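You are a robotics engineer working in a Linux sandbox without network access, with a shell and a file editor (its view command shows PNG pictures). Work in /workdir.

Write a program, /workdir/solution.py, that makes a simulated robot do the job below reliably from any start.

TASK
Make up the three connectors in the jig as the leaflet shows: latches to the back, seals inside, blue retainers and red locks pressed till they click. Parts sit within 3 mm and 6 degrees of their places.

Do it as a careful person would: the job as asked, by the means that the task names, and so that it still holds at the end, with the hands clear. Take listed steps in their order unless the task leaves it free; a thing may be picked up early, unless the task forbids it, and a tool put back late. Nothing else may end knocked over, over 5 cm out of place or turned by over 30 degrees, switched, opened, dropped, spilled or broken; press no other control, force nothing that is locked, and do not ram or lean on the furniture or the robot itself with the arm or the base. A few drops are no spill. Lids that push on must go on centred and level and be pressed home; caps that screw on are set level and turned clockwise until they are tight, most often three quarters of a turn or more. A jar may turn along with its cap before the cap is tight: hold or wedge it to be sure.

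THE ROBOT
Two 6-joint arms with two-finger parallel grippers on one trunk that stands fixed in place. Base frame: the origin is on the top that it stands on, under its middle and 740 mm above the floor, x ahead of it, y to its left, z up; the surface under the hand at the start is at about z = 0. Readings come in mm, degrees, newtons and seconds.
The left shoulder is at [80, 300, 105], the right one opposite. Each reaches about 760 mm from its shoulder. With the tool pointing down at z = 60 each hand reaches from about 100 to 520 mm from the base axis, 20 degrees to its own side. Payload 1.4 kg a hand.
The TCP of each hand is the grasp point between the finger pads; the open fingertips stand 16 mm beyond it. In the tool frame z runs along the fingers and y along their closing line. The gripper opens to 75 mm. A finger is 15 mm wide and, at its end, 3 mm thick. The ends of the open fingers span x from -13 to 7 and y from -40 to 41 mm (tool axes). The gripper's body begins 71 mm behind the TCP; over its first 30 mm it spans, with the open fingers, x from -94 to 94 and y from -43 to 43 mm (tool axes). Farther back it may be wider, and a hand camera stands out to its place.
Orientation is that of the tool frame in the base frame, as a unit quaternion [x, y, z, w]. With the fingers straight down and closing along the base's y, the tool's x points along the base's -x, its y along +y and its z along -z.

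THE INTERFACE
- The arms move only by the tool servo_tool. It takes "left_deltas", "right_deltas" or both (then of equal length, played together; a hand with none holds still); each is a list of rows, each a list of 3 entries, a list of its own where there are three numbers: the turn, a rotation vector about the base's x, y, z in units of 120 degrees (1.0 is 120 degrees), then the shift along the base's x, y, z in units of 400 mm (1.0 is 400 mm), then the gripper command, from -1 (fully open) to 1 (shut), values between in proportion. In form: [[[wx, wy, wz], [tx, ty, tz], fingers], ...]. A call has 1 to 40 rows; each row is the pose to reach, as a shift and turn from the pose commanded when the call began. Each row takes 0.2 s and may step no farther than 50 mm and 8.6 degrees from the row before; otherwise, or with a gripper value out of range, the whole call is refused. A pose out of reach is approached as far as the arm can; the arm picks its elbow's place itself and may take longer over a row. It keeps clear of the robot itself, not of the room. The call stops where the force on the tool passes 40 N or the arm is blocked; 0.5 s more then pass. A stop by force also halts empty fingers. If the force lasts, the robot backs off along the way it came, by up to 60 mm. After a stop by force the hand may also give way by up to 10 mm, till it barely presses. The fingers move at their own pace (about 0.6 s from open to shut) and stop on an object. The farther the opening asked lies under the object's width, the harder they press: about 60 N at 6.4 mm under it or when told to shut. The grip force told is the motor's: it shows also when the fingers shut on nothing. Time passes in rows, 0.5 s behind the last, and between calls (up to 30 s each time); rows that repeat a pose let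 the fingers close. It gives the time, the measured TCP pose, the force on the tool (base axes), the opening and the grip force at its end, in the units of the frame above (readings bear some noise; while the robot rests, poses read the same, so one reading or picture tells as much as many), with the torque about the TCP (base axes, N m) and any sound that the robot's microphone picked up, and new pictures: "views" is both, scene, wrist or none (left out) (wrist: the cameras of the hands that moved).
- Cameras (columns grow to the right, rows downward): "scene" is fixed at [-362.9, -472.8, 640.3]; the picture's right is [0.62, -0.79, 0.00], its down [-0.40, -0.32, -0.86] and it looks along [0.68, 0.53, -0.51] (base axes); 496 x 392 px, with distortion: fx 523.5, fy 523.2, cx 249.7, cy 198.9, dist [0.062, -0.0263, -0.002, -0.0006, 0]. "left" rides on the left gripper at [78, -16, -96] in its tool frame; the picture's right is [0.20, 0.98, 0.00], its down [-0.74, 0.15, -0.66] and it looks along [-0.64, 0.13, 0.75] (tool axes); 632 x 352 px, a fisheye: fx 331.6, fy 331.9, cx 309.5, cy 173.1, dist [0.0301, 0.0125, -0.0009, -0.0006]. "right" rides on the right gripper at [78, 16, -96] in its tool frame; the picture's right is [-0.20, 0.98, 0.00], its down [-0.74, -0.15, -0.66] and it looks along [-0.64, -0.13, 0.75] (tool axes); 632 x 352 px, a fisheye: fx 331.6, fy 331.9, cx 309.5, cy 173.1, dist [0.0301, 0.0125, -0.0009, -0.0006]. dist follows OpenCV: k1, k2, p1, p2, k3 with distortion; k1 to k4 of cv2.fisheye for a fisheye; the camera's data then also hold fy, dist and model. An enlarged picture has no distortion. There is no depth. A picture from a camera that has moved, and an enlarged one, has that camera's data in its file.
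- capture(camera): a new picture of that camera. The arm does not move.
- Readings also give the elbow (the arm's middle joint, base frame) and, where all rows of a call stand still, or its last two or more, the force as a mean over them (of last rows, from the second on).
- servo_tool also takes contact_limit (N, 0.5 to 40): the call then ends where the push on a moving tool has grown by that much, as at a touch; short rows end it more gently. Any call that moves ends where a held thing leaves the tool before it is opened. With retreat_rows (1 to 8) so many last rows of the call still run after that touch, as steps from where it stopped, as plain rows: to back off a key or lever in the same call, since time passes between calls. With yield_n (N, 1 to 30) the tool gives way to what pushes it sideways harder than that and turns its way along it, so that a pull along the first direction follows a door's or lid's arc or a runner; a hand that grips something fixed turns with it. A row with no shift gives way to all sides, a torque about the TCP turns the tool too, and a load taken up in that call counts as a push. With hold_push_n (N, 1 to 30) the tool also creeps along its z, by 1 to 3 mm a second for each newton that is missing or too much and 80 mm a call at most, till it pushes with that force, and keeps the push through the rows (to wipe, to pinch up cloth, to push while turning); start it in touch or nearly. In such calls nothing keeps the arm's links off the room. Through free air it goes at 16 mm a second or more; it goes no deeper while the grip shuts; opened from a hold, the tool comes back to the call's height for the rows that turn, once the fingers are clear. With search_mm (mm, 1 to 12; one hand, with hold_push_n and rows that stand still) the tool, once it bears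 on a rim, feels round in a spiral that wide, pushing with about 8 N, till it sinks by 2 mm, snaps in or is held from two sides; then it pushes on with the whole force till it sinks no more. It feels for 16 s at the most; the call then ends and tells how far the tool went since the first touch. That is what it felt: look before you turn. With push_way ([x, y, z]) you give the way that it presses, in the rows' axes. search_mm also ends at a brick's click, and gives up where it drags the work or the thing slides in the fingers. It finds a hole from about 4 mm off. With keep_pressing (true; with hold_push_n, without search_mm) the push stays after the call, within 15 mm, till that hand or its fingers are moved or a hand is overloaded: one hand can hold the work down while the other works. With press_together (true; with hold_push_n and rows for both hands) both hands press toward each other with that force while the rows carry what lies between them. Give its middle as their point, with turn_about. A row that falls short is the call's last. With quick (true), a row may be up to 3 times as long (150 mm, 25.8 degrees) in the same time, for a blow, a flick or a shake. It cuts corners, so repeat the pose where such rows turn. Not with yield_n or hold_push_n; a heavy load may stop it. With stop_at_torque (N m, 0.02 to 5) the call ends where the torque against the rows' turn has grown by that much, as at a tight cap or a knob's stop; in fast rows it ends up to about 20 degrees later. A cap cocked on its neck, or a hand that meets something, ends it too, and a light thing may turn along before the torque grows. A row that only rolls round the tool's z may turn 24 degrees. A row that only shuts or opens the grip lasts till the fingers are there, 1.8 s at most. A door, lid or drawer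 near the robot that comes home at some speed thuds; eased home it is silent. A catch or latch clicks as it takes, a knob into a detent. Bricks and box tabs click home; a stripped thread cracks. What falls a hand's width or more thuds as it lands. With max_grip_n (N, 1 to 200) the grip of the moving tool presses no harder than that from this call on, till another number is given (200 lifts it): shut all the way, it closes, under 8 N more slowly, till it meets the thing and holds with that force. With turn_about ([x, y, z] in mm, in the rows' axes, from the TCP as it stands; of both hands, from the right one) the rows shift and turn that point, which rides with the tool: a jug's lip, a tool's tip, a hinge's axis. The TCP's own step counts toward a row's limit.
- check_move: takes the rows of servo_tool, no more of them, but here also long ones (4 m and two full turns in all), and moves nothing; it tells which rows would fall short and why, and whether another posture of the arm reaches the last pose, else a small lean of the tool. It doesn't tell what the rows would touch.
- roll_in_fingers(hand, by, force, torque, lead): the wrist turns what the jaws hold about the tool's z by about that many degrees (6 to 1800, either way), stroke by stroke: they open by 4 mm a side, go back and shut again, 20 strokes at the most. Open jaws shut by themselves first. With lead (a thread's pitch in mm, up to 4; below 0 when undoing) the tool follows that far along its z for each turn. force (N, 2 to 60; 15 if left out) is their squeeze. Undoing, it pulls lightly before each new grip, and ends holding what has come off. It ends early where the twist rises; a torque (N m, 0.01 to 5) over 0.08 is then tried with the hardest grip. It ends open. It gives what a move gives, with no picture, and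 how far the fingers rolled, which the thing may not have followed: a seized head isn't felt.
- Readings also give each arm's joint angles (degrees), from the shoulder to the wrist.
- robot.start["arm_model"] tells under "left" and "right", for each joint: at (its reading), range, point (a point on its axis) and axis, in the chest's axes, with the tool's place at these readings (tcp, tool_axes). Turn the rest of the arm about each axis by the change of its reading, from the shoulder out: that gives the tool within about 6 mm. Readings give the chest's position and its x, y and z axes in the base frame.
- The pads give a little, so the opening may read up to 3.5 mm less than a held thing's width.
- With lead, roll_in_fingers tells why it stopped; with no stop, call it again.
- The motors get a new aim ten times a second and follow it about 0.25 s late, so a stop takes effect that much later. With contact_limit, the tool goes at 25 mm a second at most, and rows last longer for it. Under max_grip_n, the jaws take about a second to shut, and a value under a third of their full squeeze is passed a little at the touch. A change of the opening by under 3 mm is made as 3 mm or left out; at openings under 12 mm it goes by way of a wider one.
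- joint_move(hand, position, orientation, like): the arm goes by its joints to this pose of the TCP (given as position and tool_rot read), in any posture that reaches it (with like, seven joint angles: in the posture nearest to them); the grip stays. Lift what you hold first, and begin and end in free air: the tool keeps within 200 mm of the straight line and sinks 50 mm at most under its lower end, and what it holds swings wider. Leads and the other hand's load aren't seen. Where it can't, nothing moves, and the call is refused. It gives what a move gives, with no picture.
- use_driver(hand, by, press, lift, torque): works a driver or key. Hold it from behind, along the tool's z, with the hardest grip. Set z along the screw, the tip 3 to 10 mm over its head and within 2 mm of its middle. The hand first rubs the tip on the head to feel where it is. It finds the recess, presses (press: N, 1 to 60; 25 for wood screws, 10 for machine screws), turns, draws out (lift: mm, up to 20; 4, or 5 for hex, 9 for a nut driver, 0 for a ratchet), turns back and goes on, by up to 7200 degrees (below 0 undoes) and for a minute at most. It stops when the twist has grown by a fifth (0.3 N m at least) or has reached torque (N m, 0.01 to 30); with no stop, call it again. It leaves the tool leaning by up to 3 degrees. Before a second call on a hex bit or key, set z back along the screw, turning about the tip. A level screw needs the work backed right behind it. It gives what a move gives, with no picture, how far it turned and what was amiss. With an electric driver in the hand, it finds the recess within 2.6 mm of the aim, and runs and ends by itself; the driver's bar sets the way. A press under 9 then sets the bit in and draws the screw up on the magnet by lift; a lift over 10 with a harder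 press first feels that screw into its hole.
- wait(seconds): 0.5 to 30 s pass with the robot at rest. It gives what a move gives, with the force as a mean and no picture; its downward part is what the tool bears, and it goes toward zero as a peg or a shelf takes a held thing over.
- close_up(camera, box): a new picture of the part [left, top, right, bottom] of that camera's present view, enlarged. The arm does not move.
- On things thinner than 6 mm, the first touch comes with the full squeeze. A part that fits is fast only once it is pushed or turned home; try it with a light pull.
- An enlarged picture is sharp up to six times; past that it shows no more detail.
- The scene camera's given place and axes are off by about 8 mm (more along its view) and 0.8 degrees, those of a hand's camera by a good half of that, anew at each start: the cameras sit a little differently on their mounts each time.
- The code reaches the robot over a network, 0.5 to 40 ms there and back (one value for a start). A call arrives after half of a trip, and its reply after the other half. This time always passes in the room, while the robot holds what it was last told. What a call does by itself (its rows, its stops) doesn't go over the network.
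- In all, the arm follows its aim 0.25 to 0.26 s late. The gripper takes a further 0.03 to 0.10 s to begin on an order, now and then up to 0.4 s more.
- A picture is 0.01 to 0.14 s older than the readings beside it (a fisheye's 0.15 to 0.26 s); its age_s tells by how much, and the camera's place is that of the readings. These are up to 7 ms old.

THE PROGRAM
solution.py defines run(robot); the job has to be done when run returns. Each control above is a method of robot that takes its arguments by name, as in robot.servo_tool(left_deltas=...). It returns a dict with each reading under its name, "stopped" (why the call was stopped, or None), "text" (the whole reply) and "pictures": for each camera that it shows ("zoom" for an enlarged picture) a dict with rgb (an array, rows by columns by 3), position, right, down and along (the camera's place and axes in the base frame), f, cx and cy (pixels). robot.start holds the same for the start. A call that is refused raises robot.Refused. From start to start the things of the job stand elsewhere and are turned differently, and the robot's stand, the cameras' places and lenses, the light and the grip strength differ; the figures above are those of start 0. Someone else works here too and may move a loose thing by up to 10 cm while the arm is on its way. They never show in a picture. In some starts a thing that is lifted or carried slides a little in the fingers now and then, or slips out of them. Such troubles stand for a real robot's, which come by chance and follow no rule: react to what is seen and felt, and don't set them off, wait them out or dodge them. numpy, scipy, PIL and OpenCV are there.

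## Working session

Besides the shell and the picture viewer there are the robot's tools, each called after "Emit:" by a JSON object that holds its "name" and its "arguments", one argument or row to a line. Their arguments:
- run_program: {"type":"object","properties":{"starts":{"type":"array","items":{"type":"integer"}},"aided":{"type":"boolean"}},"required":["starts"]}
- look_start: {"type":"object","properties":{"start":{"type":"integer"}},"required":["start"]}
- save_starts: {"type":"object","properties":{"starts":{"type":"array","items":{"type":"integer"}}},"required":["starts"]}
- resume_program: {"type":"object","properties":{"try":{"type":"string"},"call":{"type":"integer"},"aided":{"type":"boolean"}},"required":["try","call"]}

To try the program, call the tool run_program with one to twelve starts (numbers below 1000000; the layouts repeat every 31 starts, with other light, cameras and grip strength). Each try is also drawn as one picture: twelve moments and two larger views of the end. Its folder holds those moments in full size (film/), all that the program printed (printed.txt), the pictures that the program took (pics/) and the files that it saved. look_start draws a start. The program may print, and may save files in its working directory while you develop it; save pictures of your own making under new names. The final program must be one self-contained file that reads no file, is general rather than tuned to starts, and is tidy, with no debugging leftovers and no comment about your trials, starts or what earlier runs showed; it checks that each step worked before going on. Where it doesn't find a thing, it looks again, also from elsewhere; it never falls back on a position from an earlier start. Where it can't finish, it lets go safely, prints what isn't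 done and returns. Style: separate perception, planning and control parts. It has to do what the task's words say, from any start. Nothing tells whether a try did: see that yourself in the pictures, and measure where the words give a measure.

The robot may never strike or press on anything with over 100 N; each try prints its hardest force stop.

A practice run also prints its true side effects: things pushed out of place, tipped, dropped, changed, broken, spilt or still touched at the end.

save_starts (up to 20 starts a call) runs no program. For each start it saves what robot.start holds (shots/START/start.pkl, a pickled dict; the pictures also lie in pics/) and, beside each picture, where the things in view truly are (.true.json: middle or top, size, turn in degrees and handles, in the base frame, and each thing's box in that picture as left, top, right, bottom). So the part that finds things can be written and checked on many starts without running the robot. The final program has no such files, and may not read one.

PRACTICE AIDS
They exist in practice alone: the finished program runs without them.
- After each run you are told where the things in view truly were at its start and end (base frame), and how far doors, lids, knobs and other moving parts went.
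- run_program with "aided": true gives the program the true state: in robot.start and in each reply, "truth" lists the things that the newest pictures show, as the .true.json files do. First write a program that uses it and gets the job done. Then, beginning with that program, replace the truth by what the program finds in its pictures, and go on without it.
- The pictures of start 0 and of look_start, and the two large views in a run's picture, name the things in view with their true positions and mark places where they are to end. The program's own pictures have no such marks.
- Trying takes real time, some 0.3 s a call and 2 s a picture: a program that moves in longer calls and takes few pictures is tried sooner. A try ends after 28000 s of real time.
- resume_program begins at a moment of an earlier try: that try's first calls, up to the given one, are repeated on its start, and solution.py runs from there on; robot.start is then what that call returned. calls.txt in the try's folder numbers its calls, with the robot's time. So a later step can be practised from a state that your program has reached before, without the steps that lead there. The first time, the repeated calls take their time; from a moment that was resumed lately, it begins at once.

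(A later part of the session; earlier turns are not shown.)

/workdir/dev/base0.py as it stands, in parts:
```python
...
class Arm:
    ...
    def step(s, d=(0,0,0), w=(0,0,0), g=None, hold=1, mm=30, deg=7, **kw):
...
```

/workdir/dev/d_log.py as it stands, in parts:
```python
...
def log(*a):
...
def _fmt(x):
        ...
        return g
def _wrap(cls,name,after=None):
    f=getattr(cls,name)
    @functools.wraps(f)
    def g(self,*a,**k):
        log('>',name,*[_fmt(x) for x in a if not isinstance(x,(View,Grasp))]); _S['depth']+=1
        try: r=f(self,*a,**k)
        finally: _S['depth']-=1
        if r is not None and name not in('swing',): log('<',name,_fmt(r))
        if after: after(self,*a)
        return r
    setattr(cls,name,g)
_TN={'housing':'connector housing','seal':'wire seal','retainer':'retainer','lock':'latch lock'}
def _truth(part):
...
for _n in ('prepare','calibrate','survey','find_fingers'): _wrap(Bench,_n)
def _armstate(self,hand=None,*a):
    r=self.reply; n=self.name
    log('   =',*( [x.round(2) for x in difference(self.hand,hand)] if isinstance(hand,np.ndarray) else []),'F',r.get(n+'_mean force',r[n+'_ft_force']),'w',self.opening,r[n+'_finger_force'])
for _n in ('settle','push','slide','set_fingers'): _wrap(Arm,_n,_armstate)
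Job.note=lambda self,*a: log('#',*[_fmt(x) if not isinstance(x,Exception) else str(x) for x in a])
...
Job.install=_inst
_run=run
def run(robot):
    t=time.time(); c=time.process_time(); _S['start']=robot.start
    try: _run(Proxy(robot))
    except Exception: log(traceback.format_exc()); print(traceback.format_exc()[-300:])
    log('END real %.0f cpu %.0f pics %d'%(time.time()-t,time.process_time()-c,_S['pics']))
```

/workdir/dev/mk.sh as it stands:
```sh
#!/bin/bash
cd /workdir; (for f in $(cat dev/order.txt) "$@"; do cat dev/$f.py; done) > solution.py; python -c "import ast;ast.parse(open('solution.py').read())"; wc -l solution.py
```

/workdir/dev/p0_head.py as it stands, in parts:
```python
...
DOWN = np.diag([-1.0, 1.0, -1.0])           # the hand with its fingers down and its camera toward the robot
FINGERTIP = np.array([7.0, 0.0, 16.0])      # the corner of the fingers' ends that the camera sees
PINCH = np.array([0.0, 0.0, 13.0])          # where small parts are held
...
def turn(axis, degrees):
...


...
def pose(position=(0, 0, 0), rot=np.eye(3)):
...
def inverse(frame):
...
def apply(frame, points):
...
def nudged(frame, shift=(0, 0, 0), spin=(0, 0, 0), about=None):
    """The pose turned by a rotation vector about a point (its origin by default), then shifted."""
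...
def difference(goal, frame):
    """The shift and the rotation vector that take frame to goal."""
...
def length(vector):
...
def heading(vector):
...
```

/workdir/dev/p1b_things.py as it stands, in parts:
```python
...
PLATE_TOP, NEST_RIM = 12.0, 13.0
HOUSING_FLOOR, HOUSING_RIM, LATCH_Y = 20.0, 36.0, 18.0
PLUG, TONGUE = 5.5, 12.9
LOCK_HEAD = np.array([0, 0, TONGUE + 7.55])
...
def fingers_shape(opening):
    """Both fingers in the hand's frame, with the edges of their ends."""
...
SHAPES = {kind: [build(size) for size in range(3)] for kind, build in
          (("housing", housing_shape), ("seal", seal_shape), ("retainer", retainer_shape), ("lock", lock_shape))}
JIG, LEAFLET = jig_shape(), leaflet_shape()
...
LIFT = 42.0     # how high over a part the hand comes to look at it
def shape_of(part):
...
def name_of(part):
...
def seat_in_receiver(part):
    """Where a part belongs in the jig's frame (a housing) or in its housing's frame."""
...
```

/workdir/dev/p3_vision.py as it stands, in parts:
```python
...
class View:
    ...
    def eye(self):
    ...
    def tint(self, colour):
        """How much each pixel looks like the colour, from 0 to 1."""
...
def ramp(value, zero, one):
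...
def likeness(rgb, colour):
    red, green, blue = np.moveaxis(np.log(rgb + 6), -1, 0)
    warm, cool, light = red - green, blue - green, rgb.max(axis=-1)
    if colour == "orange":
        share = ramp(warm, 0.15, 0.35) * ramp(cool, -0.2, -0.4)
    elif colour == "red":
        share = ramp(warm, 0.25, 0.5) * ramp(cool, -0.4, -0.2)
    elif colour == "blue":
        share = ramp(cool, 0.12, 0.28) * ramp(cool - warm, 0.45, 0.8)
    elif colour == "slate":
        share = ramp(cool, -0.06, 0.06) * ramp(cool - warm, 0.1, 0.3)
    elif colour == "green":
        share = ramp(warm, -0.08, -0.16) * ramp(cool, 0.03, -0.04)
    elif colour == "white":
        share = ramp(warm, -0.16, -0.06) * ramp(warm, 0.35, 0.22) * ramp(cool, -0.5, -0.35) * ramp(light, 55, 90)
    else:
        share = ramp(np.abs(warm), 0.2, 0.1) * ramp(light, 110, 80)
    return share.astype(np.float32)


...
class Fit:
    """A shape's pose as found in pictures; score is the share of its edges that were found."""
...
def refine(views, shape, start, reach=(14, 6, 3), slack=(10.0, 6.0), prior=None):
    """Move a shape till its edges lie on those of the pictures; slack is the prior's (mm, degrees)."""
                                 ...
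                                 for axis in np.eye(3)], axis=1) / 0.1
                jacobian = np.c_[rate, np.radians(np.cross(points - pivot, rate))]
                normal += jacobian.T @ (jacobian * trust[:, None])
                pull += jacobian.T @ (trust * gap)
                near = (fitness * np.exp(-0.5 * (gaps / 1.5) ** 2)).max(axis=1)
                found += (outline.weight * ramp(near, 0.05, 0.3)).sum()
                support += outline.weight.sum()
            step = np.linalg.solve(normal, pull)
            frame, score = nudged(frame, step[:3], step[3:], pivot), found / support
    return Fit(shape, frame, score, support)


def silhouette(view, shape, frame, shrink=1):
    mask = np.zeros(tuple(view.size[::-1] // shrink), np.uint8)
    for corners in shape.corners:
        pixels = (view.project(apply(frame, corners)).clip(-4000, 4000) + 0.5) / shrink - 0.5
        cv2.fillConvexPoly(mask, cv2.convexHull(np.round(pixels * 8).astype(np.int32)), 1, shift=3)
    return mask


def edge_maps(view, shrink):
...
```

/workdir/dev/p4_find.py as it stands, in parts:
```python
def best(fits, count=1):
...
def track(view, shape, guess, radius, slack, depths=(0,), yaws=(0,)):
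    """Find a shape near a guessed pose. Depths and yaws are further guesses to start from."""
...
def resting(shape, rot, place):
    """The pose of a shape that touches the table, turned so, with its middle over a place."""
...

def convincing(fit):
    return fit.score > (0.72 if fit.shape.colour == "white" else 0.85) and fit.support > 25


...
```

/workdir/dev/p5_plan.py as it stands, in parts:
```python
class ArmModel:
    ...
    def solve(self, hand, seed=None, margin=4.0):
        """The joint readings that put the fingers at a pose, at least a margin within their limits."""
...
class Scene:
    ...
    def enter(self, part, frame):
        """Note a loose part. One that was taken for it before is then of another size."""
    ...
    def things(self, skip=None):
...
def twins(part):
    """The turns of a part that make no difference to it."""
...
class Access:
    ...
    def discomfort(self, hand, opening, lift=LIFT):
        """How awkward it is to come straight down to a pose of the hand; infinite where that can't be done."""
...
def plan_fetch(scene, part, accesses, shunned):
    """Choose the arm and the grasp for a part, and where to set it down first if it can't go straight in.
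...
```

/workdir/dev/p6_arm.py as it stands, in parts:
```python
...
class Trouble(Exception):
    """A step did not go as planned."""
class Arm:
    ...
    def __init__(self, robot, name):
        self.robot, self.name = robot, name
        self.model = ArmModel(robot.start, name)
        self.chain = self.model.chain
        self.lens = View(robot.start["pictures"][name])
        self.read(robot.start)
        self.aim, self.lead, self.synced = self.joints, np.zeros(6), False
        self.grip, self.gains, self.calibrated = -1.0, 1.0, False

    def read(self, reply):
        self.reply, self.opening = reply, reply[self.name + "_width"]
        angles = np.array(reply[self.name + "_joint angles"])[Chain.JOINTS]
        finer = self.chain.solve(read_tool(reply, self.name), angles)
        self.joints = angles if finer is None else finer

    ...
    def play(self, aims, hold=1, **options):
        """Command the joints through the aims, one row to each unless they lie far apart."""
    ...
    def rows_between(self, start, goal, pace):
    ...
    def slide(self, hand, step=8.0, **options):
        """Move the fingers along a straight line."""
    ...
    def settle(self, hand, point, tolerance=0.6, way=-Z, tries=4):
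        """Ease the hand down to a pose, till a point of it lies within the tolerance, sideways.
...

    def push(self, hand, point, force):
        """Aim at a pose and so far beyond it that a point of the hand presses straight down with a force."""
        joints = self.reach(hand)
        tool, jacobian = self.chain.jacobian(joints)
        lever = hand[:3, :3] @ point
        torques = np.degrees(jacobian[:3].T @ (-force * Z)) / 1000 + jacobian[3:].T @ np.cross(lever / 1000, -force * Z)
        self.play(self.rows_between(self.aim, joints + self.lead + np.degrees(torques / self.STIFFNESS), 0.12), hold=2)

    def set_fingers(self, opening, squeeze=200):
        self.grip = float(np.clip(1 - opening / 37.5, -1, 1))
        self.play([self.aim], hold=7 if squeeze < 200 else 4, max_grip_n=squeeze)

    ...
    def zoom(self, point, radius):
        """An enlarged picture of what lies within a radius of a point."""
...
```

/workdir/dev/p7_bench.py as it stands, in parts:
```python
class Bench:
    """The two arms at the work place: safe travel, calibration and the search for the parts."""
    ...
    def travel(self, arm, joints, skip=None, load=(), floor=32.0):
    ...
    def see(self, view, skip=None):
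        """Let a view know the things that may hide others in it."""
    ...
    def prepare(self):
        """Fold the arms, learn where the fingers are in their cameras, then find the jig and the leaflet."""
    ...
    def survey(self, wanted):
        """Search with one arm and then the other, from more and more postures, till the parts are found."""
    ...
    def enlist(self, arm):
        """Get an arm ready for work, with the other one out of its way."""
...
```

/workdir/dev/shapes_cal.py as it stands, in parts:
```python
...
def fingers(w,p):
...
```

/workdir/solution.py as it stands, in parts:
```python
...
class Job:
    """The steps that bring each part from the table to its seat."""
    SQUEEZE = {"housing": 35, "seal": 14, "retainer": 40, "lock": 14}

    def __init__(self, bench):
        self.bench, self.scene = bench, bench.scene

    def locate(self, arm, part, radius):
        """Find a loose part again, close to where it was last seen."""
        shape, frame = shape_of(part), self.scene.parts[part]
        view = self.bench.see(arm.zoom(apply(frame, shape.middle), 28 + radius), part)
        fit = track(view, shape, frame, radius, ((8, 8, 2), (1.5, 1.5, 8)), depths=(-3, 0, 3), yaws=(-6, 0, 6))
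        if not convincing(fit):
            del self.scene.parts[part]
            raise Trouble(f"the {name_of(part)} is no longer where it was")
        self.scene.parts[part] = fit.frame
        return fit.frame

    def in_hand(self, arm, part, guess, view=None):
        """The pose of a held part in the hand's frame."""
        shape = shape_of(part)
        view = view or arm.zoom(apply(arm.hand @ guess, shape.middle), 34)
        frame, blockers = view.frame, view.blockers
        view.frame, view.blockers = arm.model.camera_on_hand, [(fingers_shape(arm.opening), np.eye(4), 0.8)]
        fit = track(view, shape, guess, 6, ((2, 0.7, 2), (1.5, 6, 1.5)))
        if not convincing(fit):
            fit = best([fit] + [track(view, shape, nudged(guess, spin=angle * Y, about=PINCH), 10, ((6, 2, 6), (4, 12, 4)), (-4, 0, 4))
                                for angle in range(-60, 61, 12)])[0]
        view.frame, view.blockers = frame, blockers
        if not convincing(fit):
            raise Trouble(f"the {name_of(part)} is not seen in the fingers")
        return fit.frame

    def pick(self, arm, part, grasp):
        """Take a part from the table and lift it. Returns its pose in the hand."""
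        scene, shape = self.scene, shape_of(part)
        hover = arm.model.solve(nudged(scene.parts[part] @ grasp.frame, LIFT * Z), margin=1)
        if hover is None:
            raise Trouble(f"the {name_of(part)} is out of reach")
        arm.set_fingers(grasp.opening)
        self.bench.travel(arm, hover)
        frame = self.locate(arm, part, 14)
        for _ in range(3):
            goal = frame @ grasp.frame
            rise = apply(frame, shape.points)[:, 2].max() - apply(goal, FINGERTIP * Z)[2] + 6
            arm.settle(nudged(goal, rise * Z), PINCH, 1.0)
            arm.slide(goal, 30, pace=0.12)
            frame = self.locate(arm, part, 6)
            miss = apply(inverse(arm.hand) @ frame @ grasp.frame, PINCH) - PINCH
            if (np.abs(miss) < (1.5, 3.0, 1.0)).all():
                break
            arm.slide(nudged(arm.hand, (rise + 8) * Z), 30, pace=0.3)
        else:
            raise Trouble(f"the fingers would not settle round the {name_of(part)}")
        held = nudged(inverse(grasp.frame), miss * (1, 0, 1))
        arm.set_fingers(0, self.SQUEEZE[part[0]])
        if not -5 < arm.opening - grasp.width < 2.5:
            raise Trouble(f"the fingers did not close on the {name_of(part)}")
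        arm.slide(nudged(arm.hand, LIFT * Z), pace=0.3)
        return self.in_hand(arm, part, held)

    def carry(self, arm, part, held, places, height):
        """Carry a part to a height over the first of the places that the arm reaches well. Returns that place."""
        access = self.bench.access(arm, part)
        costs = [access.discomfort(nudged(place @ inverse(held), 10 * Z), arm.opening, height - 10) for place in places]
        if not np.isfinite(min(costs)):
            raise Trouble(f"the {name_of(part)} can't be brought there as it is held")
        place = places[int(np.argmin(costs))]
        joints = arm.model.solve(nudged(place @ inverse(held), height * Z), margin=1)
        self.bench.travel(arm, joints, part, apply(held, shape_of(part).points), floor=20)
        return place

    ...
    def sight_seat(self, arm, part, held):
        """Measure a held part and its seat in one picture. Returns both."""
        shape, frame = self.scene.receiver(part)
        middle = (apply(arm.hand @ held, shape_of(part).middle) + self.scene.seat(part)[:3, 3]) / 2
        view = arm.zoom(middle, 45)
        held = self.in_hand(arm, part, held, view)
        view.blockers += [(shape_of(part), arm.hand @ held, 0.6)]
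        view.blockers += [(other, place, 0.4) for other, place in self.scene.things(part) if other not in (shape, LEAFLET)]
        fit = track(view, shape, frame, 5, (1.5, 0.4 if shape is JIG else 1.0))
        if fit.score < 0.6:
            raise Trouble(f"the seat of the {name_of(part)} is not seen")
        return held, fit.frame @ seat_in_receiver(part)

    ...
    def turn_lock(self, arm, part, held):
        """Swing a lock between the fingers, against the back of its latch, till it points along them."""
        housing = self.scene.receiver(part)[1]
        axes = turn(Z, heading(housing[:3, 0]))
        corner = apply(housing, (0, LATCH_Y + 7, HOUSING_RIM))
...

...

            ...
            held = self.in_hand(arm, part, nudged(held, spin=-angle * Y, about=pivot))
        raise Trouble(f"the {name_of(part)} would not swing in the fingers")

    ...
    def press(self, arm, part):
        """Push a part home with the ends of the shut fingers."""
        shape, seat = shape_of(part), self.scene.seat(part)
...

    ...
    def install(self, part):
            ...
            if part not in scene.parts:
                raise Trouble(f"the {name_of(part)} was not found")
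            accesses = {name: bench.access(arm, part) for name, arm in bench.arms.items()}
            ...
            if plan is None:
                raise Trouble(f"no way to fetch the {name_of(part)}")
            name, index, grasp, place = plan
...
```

View /workdir/tmp/a.png

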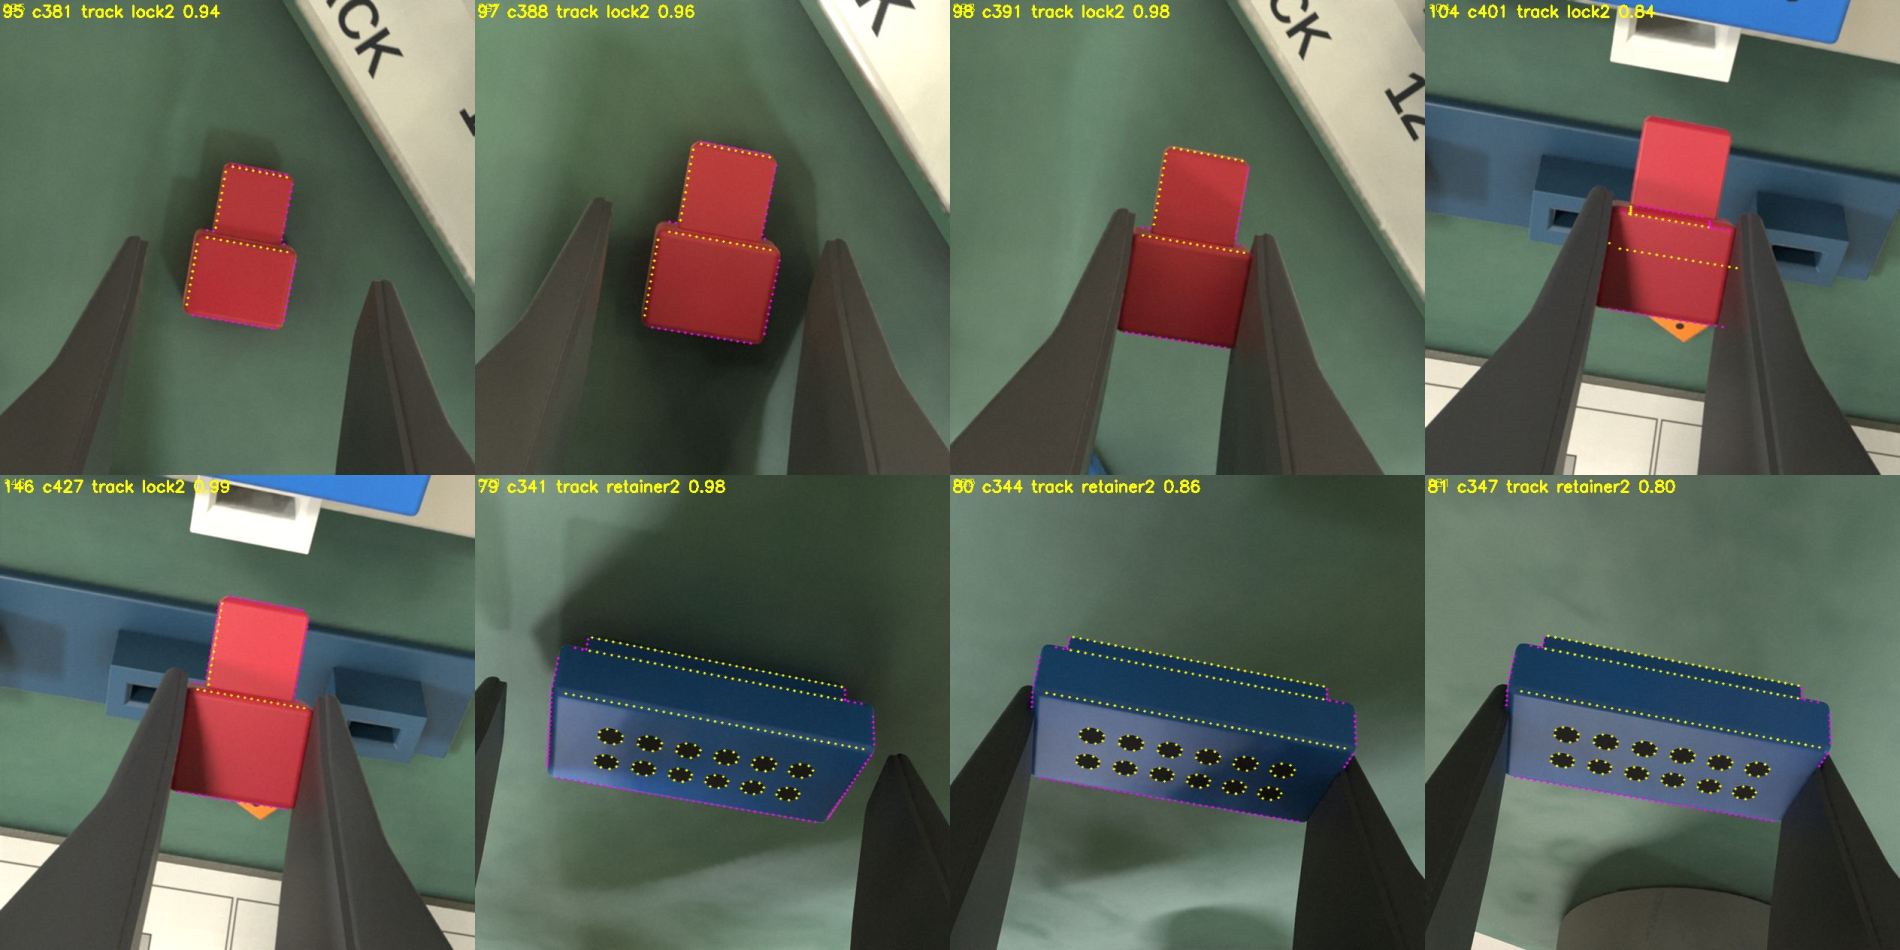

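```bash
cd /workdir/dev && sed -n '374,378p' ../runs/015_start1/calls.txt; python - <<'E'
s=open('p3_vision.py').read()
s=s.replace("share = ramp(cool, 0.12, 0.28) * ramp(cool - warm, 0.45, 0.8)","share = ramp(cool, 0.1, 0.22) * ramp(cool - warm, 0.2, 0.4)")
s=s.replace('''            frame, score = nudged(frame, step[:3], step[3:], pivot), found / support
    return Fit(shape, frame, score, support)
''','''            frame, score = nudged(frame, step[:3], step[3:], pivot), found / support
    if shape.colour == "red":
        score -= 2 * max(overflow(view, shape, frame) for view in views)
    return Fit(shape, frame, score, support)


def overflow(view, shape, frame):
    """The share of a band round a shape that has the shape's colour too."""
    inner = cv2.dilate(silhouette(view, shape, frame), np.ones((11, 11), np.uint8))
    band = cv2.dilate(inner, np.ones((15, 15), np.uint8)) > inner
    return float((view.tint(shape.colour)[band] > 0.5).mean()) if band.any() else 0.0
''')
open('p3_vision.py','w').write(s)

s=open('p6_arm.py').read()
s=s.replace('''        self.reply, self.opening = reply, reply[self.name + "_width"]
''','''        self.reply, self.opening = reply, reply[self.name + "_width"]
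        self.clicks += any(word in str(reply.get("heard", "")) for word in ("snap", "click"))
''').replace('''        self.read(robot.start)
''','''        self.clicks = 0
        self.read(robot.start)
''')
a=s.index("    def push("); b=s.index("    def set_fingers(")
s=s[:a]+'''    def descend(self, hand):
        """Go on down from a settled pose, in one smooth move."""
        start, goal = self.aim, self.reach(hand) + self.lead
        count = max(4, int(length(hand[:3, 3] - self.hand[:3, 3]) / 3.5))
        shares = 1 - np.linspace(1, 0, count + 1)[1:] ** 1.5
        self.play([start + share * (goal - start) for share in shares])

    def push(self, hand, point, force):
        """Aim at a pose, and so far beyond it that a point of the hand presses with a force (a vector, in N)."""
        joints = self.reach(hand)
        jacobian = self.chain.jacobian(joints)[1]
        lever = hand[:3, :3] @ point
        torques = (np.degrees(jacobian[:3].T @ force) + jacobian[3:].T @ np.cross(lever, force)) / 1000
        self.play(self.rows_between(self.aim, joints + self.lead + np.degrees(torques / self.STIFFNESS), 0.15))

    def over(self, hand, point):
        """How far a point of the hand is above where it would be at a pose."""
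        return float(apply(self.hand, point)[2] - apply(hand, point)[2])

'''+s[b:]
s=s.replace('''        self.play([self.aim], hold=7 if squeeze < 200 else 4, max_grip_n=squeeze)''','''        self.play([self.aim], hold=6 if squeeze < 200 else 3, max_grip_n=squeeze)''')
open('p6_arm.py','w').write(s)
E
cat > p8_job.py <<'E'


class Job:
    """The steps that bring each part from the table to its seat."""
    SQUEEZE = {"housing": 35, "seal": 14, "retainer": 45, "lock": 14}
    DEPTH = {"housing": NEST_RIM - 0.5, "seal": HOUSING_RIM - HOUSING_FLOOR, "retainer": PLUG, "lock": TONGUE}

    def __init__(self, bench):
        self.bench, self.scene = bench, bench.scene

    def locate(self, arm, part, radius):
        """Find a loose part again, close to where it was last seen."""
        scene, frame = self.scene, self.scene.parts[part]
        view = self.bench.see(arm.zoom(apply(frame, shape_of(part).middle), 28 + radius), part)
        kin = [(part[0], size) for size in range(3) if (part[0], size) not in scene.seated] if part[0] == "lock" else [part]
        fit = best(track(view, shape_of(other), frame, radius, ((8, 8, 2.5), (1.5, 1.5, 8)), (-3, 0, 3), (-6, 0, 6))
                   for other in kin)[0]
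        if not convincing(fit, 0.1):
            del scene.parts[part]
            raise Trouble(f"the {name_of(part)} is no longer where it was")
        if fit.shape is not shape_of(part):
            scene.enter((part[0], SHAPES[part[0]].index(fit.shape)), fit.frame)
            raise Trouble(f"another one was taken for the {name_of(part)}")
        scene.parts[part] = fit.frame
        return fit.frame

    def in_hand(self, arm, part, guess, view=None, swings=(0,)):
        """The pose of a held part in the hand's frame. Swings are angles by which it may have turned there."""
        shape = shape_of(part)
        view = view or arm.zoom(apply(arm.hand @ guess, shape.middle), 34)
        frame, blockers = view.frame, view.blockers
        view.frame, view.blockers = arm.model.camera_on_hand, [(fingers_shape(arm.opening), np.eye(4), 0.8)]
        pivot = apply(guess, LOCK_HEAD) if part[0] == "lock" else PINCH
        fit = best(track(view, shape, nudged(guess, spin=angle * Y, about=pivot), 6, ((2, 0.7, 2), (1.5, 6, 1.5)))
                   for angle in swings)[0]
        if not convincing(fit):
            fit = best([fit] + [track(view, shape, nudged(guess, spin=angle * Y, about=pivot), 10, ((6, 2, 6), (4, 12, 4)), (-4, 0, 4))
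                                for angle in range(-60, 61, 12)])[0]
        view.frame, view.blockers = frame, blockers
        if not convincing(fit, 0.1):
            raise Trouble(f"the {name_of(part)} is not seen in the fingers")
        return fit.frame

    def pick(self, arm, part, grasp):
        """Take a part from the table and lift it. Returns its pose in the hand."""
        scene, shape = self.scene, shape_of(part)
        hover = arm.model.solve(nudged(scene.parts[part] @ grasp.frame, LIFT * Z), margin=1)
        if hover is None:
            raise Trouble(f"the {name_of(part)} is out of reach")
        arm.set_fingers(grasp.opening)
        self.bench.travel(arm, hover)
        frame, allowance = self.locate(arm, part, 14), np.zeros(3)
        for leniency in (1.0, 1.2, 1.5):
            goal = nudged(frame @ grasp.frame, allowance)
            rise = apply(frame, shape.points)[:, 2].max() - apply(goal, FINGERTIP * Z)[2] + 6
            arm.settle(nudged(goal, rise * Z), PINCH, 1.2)
            arm.descend(goal)
            frame = self.locate(arm, part, 6)
            miss = apply(inverse(arm.hand) @ frame @ grasp.frame, PINCH) - PINCH
            if (np.abs(miss) < leniency * np.array((1.5, 3.0, 1.3) if part[0] == "lock" else (2.5, 3.0, 1.3))).all():
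                break
            allowance += 0.5 * (apply(goal, PINCH) - allowance - apply(arm.hand, PINCH))
            arm.slide(nudged(arm.hand, (rise + 8) * Z), 30, pace=0.3)
        else:
            raise Trouble(f"the fingers would not settle round the {name_of(part)}")
        held = nudged(inverse(grasp.frame), miss * (1, 0, 1))
        arm.set_fingers(0, self.SQUEEZE[part[0]])
        if not -5 < arm.opening - grasp.width < 2.5:
            raise Trouble(f"the fingers did not close on the {name_of(part)}")
        arm.slide(nudged(arm.hand, LIFT * Z), pace=0.3)
        return self.in_hand(arm, part, held)

    def carry(self, arm, part, held, places, height):
        """Carry a part to a height over the place that the arm reaches best. Returns the index of that place."""
        access = self.bench.access(arm, part)
        costs = [access.discomfort(nudged(place @ inverse(held), 10 * Z), arm.opening, height - 10) + 0.5 * index
                 for index, place in enumerate(places)]
        if not np.isfinite(min(costs)):
            raise Trouble(f"the {name_of(part)} can't be brought there as it is held")
        index = int(np.argmin(costs))
        joints = arm.model.solve(nudged(places[index] @ inverse(held), height * Z), margin=1)
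        self.bench.travel(arm, joints, part, apply(held, shape_of(part).points), floor=20)
        return index

    def let_go(self, arm):
        arm.set_fingers(arm.opening + 12)
        arm.slide(nudged(arm.hand, 38 * Z), pace=0.3)

    def set_down(self, arm, part, held, place):
        self.carry(arm, part, held, [place], LIFT)
        held = self.in_hand(arm, part, held)
        goal = place @ inverse(held)
        arm.slide(nudged(goal, -1.0 * Z), pace=0.2)
        self.scene.parts[part] = resting(shape_of(part), place[:3, :3], apply(arm.hand @ held, shape_of(part).middle))
        self.let_go(arm)

    def turn_lock(self, arm, part, held):
        """Swing a lock between the fingers, against the back of its latch, till it points along them."""
        housing, reach = self.scene.receiver(part)[1], LOCK_HEAD[2]
        axes = turn(Z, heading(housing[:3, 0]))
        corner, back = apply(housing, (0, LATCH_Y + 7, HOUSING_RIM)), axes[:, 1]

        def stage(lean, tilt, gap=0.0):
            rot = axes @ turn(X, tilt) @ turn(Z, 90) @ DOWN
            centre = corner + back * (gap + 1.75 + reach * np.sin(np.radians(lean))) + Z * (reach * np.cos(np.radians(lean)) - 6)
            return pose(centre - rot @ pivot, rot)

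        for _ in range(4):
            angle = np.degrees(np.arctan2(-held[0, 2], -held[2, 2]))
            if angle < 10:
                return held
            pivot = apply(held, LOCK_HEAD)
            tilts = sorted({float(np.clip(angle - lean, 0, 25)) for lean in (37, 50, 90)}, reverse=True)
            tilt = tilts[self.carry(arm, part, held, [stage(angle - tilt, tilt, 3) @ held for tilt in tilts], 24)]
            arm.settle(nudged(stage(angle - tilt, tilt, 3), 8 * Z), pivot, 1.5)
            arm.descend(stage(angle - tilt, tilt, 3))
            arm.set_fingers(0, 6)
            arm.slide(stage(angle - tilt, tilt, -1), pace=0.15)
            force, left = 1.5, angle
            for _ in range(30):
                aim = max(left - 9, 0)
                goal = stage(max(aim - tilt, 0), min(tilt, aim))
                arm.push(goal, apply(held, (0, 0, 0)), -force * back)
                hand = arm.hand
                lean = np.degrees(np.arcsin(np.clip(((apply(hand, pivot) - corner) @ back - 1.75) / reach, -1, 1)))
                was, left = left, lean + np.degrees(np.arcsin(hand[:3, 2] @ back))
                self.note("swing", force, lean, left, apply(hand, pivot) - apply(goal, pivot), arm.reply["left_ft_force"])
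                if left < 3 or force > 12:
                    break
                force += 0.8 * (was - left < 4)
                held = nudged(held, spin=(left - was) * Y, about=pivot)
            arm.slide(nudged(arm.hand, 6 * back), pace=0.2)
            arm.set_fingers(0, 25)
            arm.slide(nudged(arm.hand, 22 * Z), pace=0.3)
            held = self.in_hand(arm, part, held, swings=(0, -10, 10, 20))
        raise Trouble(f"the {name_of(part)} would not swing in the fingers")

    def sight_seat(self, arm, part, held):
        """Measure a held part and its seat in one picture. Returns both."""
        shape, frame = self.scene.receiver(part)
        middle = (apply(arm.hand @ held, shape_of(part).middle) + self.scene.seat(part)[:3, 3]) / 2
        view = arm.zoom(middle, 45)
        held = self.in_hand(arm, part, held, view)
        view.blockers += [(shape_of(part), arm.hand @ held, 0.6)]
        return held, self.find_receiver(view, part) @ seat_in_receiver(part)

    def find_receiver(self, view, part):
        shape, frame = self.scene.receiver(part)
        view.blockers += [(other, place, 0.4) for other, place in self.scene.things(part) if other not in (shape, LEAFLET)]
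        fit = track(view, shape, frame, 5, (1.5, 0.4 if shape is JIG else 1.0))
        if fit.score < 0.6:
            raise Trouble(f"the seat of the {name_of(part)} is not seen")
        return fit.frame

    def insert(self, arm, part, held):
        """Line a held part up over its seat, put it in as far as the fingers allow, and let go."""
        kind, depth = part[0], self.DEPTH[part[0]]
        twin = twins(part)[self.carry(arm, part, held, [nudged(self.scene.seat(part), depth * Z) @ twin for twin in twins(part)], 24)]
        held, seat = self.sight_seat(arm, part, held)
        for offset in ((0, 0), (1.3, 0), (-1.3, 0), (0, 1.3), (0, -1.3)):
            for _ in range(3):
                arm.settle(nudged(seat @ twin @ inverse(held), (depth + 7) * Z), held[:3, 3], 0.6)
                held, seat = self.sight_seat(arm, part, held)
                shift, spin = difference(seat @ twin, arm.hand @ held)
                if length(shift[:2]) < 0.9 and length(spin) < 2.0:
                    break
            goal, point = seat @ twin @ inverse(held), held[:3, 3]
            lowest = apply(goal, [(7, 0, 16), (-4, 0, 16)])[:, 2].min()
            spare = max(0, seat[2, 3] + depth + (9.5 if kind == "lock" else 0.3) - lowest)
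            goal = nudged(goal, spare * Z + goal[:3, :2] @ offset)
            arm.descend(goal)
            if arm.over(goal, point) > 0.8:
                arm.push(goal, point, -4 * Z)
            if arm.over(goal, point) < depth - spare - 1.8:
                break
            arm.slide(nudged(arm.hand, 16 * Z), pace=0.2)
            held, seat = self.sight_seat(arm, part, held)
        else:
            raise Trouble(f"the {name_of(part)} does not go into its seat")
        if kind == "retainer":
            self.press(arm, goal, point, 26)
        elif kind == "housing" and arm.over(goal, point) > 1.5:
            self.press(arm, goal, point, 14)
        arm.push(nudged(goal, max(0, arm.over(goal, point)) * Z), point, 1.5 * Z)
        self.scene.parts[part] = nudged(self.scene.seat(part), spare * Z)
        self.let_go(arm)

    def press(self, arm, hand, point, most):
        """Press down harder and harder, till a click is heard."""
        clicks = arm.clicks
        for force in range(6, most + 1, 4):
            arm.push(hand, point, -force * Z)
            self.note("press", force, apply(arm.hand, point) - apply(hand, point))
            if arm.clicks > clicks:
                break
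        arm.push(hand, point, -2 * Z)

    def gap_to_seat(self, arm, part):
        """How far a part stands over its seat, measured against what takes it; None if it isn't there."""
        shape, seat = shape_of(part), self.scene.seat(part)
        view = arm.zoom(apply(seat, shape.middle), 40)
        view.blockers += [(shape, seat, 0.6), (shape, self.scene.parts[part], 0.6)]
        receiver = self.find_receiver(view, part)
        view.blockers = view.blockers[:1] + view.blockers[3:] + [(self.scene.receiver(part)[0], receiver, -0.2)]
        seat = receiver @ seat_in_receiver(part)
        fit = best(refine([view], shape, nudged(seat, gap * Z), (6, 3, 3), ((0.3, 0.3, 5), 1.0))
                   for gap in np.arange(0, self.DEPTH[part[0]] + 1))[0]
        self.note("gap", fit.score, fit.support)
        return (fit.frame[:3, 3] - seat[:3, 3])[2] if fit.score > 0.65 else None

    def press_with_tips(self, arm, part):
        """Push a part home with the ends of the shut fingers."""
        seat = self.scene.seat(part)
        top = apply(seat, shape_of(part).high * Z)
        tip = np.array([-1.0 if part[0] == "seal" else 1.3, 0, 16])
        access = self.bench.access(arm, part)
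        rots = [turn(Z, heading(seat[:3, 0]) + yaw) @ DOWN for yaw in ((0, 180) if part[0] == "seal" else (0, 90, 180, 270))]
        goal = min((pose(top - rot @ tip, rot) for rot in rots),
                   key=lambda hand: access.discomfort(nudged(hand, 12 * Z), 0) + 0.05 * length(difference(hand, arm.hand)[1]))
        arm.set_fingers(0, 20)
        self.bench.travel(arm, arm.reach(nudged(goal, 34 * Z), arm.model.solve(goal)))
        arm.settle(nudged(goal, 18 * Z), tip)
        arm.descend(goal)
        self.press(arm, goal, tip, 14 if part[0] == "seal" else 34)
        arm.slide(nudged(goal, 36 * Z), pace=0.3)
        arm.set_fingers(50)

    def note(self, *words):
        pass

    def install(self, part):
        scene, bench = self.scene, self.bench
        shunned = Counter()
        for _ in range(5):
            bench.survey([part])
            if part not in scene.parts:
                raise Trouble(f"the {name_of(part)} was not found")
            accesses = {name: bench.access(arm, part) for name, arm in bench.arms.items()}
            ready = {name: access for name, access in accesses.items() if bench.arms[name].calibrated}
            plan = plan_fetch(scene, part, ready, shunned) or plan_fetch(scene, part, accesses, shunned)
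            if plan is None:
                raise Trouble(f"no way to fetch the {name_of(part)}")
            name, index, grasp, place = plan
            self.note("plan", name, index, place)
            arm = bench.arms[name]
            bench.enlist(arm)
            try:
                held = self.pick(arm, part, grasp)
            except Trouble as trouble:
                self.note(trouble)
                continue
            if place is not None:
                self.set_down(arm, part, held, place)
                continue
            if part[0] == "lock":
                held = self.turn_lock(arm, part, held)
            clicks = arm.clicks
            self.insert(arm, part, held)
            gap = self.gap_to_seat(arm, part)
            if gap is None:
                raise Trouble("gone")
            if (gap > 1.3 and part[0] == "seal") or (part[0] in ("lock", "retainer") and arm.clicks == clicks):
                self.press_with_tips(arm, part)
                self.gap_to_seat(arm, part)
            scene.parts[part] = scene.seat(part)
            scene.seated.add(part)
            return


STEPS = ([("housing", size) for size in (2, 1, 0)] + [(kind, 2) for kind in ("seal", "retainer", "lock")]
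         + list(product(("seal", "retainer", "lock"), (1, 0))))


def run(robot):
    bench = Bench(robot)
    job = Job(bench)
    bench.prepare()
    bench.survey(STEPS)
    for part in STEPS:
        job.install(part)
E
python - <<'E'
s=open('/workdir/dev/p4_find.py').read()
s=s.replace('''def convincing(fit):
    return fit.score > (0.72 if fit.shape.colour == "white" else 0.85) and''','''def convincing(fit, leniency=0.0):
    return fit.score > (0.72 if fit.shape.colour == "white" else 0.85) - leniency and''')
open('/workdir/dev/p4_find.py','w').write(s)
s=open('/workdir/dev/d_log.py').read()
s=s.replace("for _n in ('settle','push','slide','set_fingers')","for _n in ('settle','push','slide','descend','set_fingers')")
s=s.replace("_run=run\n",'''_run=run
if 'RESUME' in globals():
    def _run(robot):
        st=pickle.load(open(RESUME[0],'rb')); now=robot.start; robot.start=_S['start']=st['start']; _S['n']=st['n']
        bench=Bench(robot); vars(bench.scene).update(st['scene'])
        for n,a in bench.arms.items():
            vars(a).update(st['arms'][n]); vars(a.model).update(st['models'][n])
        job=Job(bench)
        for part in [p for p in STEPS if p not in bench.scene.seated][:RESUME[1]]: job.install(part)
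''')
s=s.replace("""def _wrap(cls,name,after=None):
    f=getattr(cls,name)
    @functools.wraps(f)
    def g(self,*a,**k):
        log('>',name""","""def _wrap(cls,name,after=None):
    f=getattr(cls,name)
    @functools.wraps(f)
    def g(self,*a,**k):
        if cls is Arm:
            r=f(self,*a,**k); after(self,name,*a); return r
        if name in('in_hand','sight_seat','find_receiver','locate'):
            r=f(self,*a,**k)
            if name in('in_hand','locate'): log('<',name,_fmt(r),_truth(a[1]) if name=='locate' else '')
            return r
        log('>',name""")
s=s.replace("def _armstate(self,hand=None,*a):","def _armstate(self,name,hand=None,*a):").replace("log('   =',*(","log('  =',name,*(")
open('/workdir/dev/d_log.py','w').write(s)
E
cat > rs.sh <<'E'
#!/bin/bash
# rs.sh run_folder call count
echo "RESUME=('/workdir/runs/$1/state_$2.pkl',$3)" > /workdir/dev/d_res.py; /workdir/dev/mk.sh d_res d_log
E
chmod +x rs.sh; ./rs.sh 015_start1 376 1
```

```text
374 534.9 s servo_tool
375 536.9 s servo_tool
376 536.9 s close_up
377 539.1 s servo_tool
378 539.4 s check_move
1751 solution.py
```

Emit:
{"name": "resume_program", "arguments": {
  "try": "015_start1",
  "call": 376,
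  "aided": true
}}

```text
start 1: the program ran to its end; ended at 643 s after 69 calls; force stops 0; side effects: none; picture: runs/016_start1/film.png
truly, at the start (base frame, mm): small connector housing middle [365.0, 245.0, 18.0], turned -11.0 degrees; small wire seal middle [391.0, 88.0, 5.0], turned 55.0 degrees; medium connector housing middle [89.0, 168.0, 18.0], turned -143.0 degrees; medium wire seal middle [297.0, 398.0, 5.0], turned -178.0 degrees; large connector housing middle [272.0, 480.0, 18.0], turned 117.0 degrees; large wire seal middle [339.0, 175.0, 5.0], turned -25.0 degrees; small retainer middle [182.0, 183.0, 7.0], turned -37.0 degrees; small latch lock middle [185.0, -24.0, 5.0], turned 30.0 degrees; medium retainer middle [145.0, 45.0, 7.0], turned 82.0 degrees; medium latch lock middle [291.0, -25.0, 5.0], turned -36.0 degrees; large retainer middle [389.0, 176.0, 7.0], turned 89.0 degrees; large latch lock middle [200.0, 90.0, 5.0], turned -45.0 degrees; brake hub middle [308.0, -375.0, 9.0], turned -180.0 degrees; yellow wire reel middle [315.0, -458.0, 23.0], turned 180.0 degrees; blue wire reel middle [226.0, -375.0, 23.0], turned -180.0 degrees; leaflet middle [526.0, 87.0, 133.0], turned -92.0 degrees
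truly, at the end (base frame, mm): small connector housing middle [282.0, 230.0, 31.0], turned -90.0 degrees; small wire seal middle [391.0, 88.0, 5.0], turned 55.0 degrees; medium connector housing middle [282.0, 155.0, 31.0], turned -90.0 degrees; medium wire seal middle [297.0, 398.0, 5.0], turned -178.0 degrees; large connector housing middle [282.0, 70.0, 31.0], turned -90.0 degrees; large wire seal middle [274.0, 69.0, 38.0], turned -90.0 degrees; small retainer middle [182.0, 183.0, 7.0], turned -37.0 degrees; medium retainer middle [145.0, 45.0, 7.0], turned 82.0 degrees; medium latch lock middle [291.0, -25.0, 5.0], turned -36.0 degrees; large retainer middle [275.0, 70.0, 50.0], turned -90.0 degrees; large latch lock middle [293.0, 70.0, 50.0], turned 91.0 degrees; blue wire reel middle [226.0, -375.0, 23.0], turned -180.0 degrees; white wire reel middle [226.0, -464.0, 23.0], turned -180.0 degrees; brake hub middle [308.0, -375.0, 9.0], turned -180.0 degrees; yellow wire reel middle [315.0, -458.0, 23.0], turned 180.0 degrees; leaflet middle [526.0, 87.0, 133.0], turned -92.0 degrees
```

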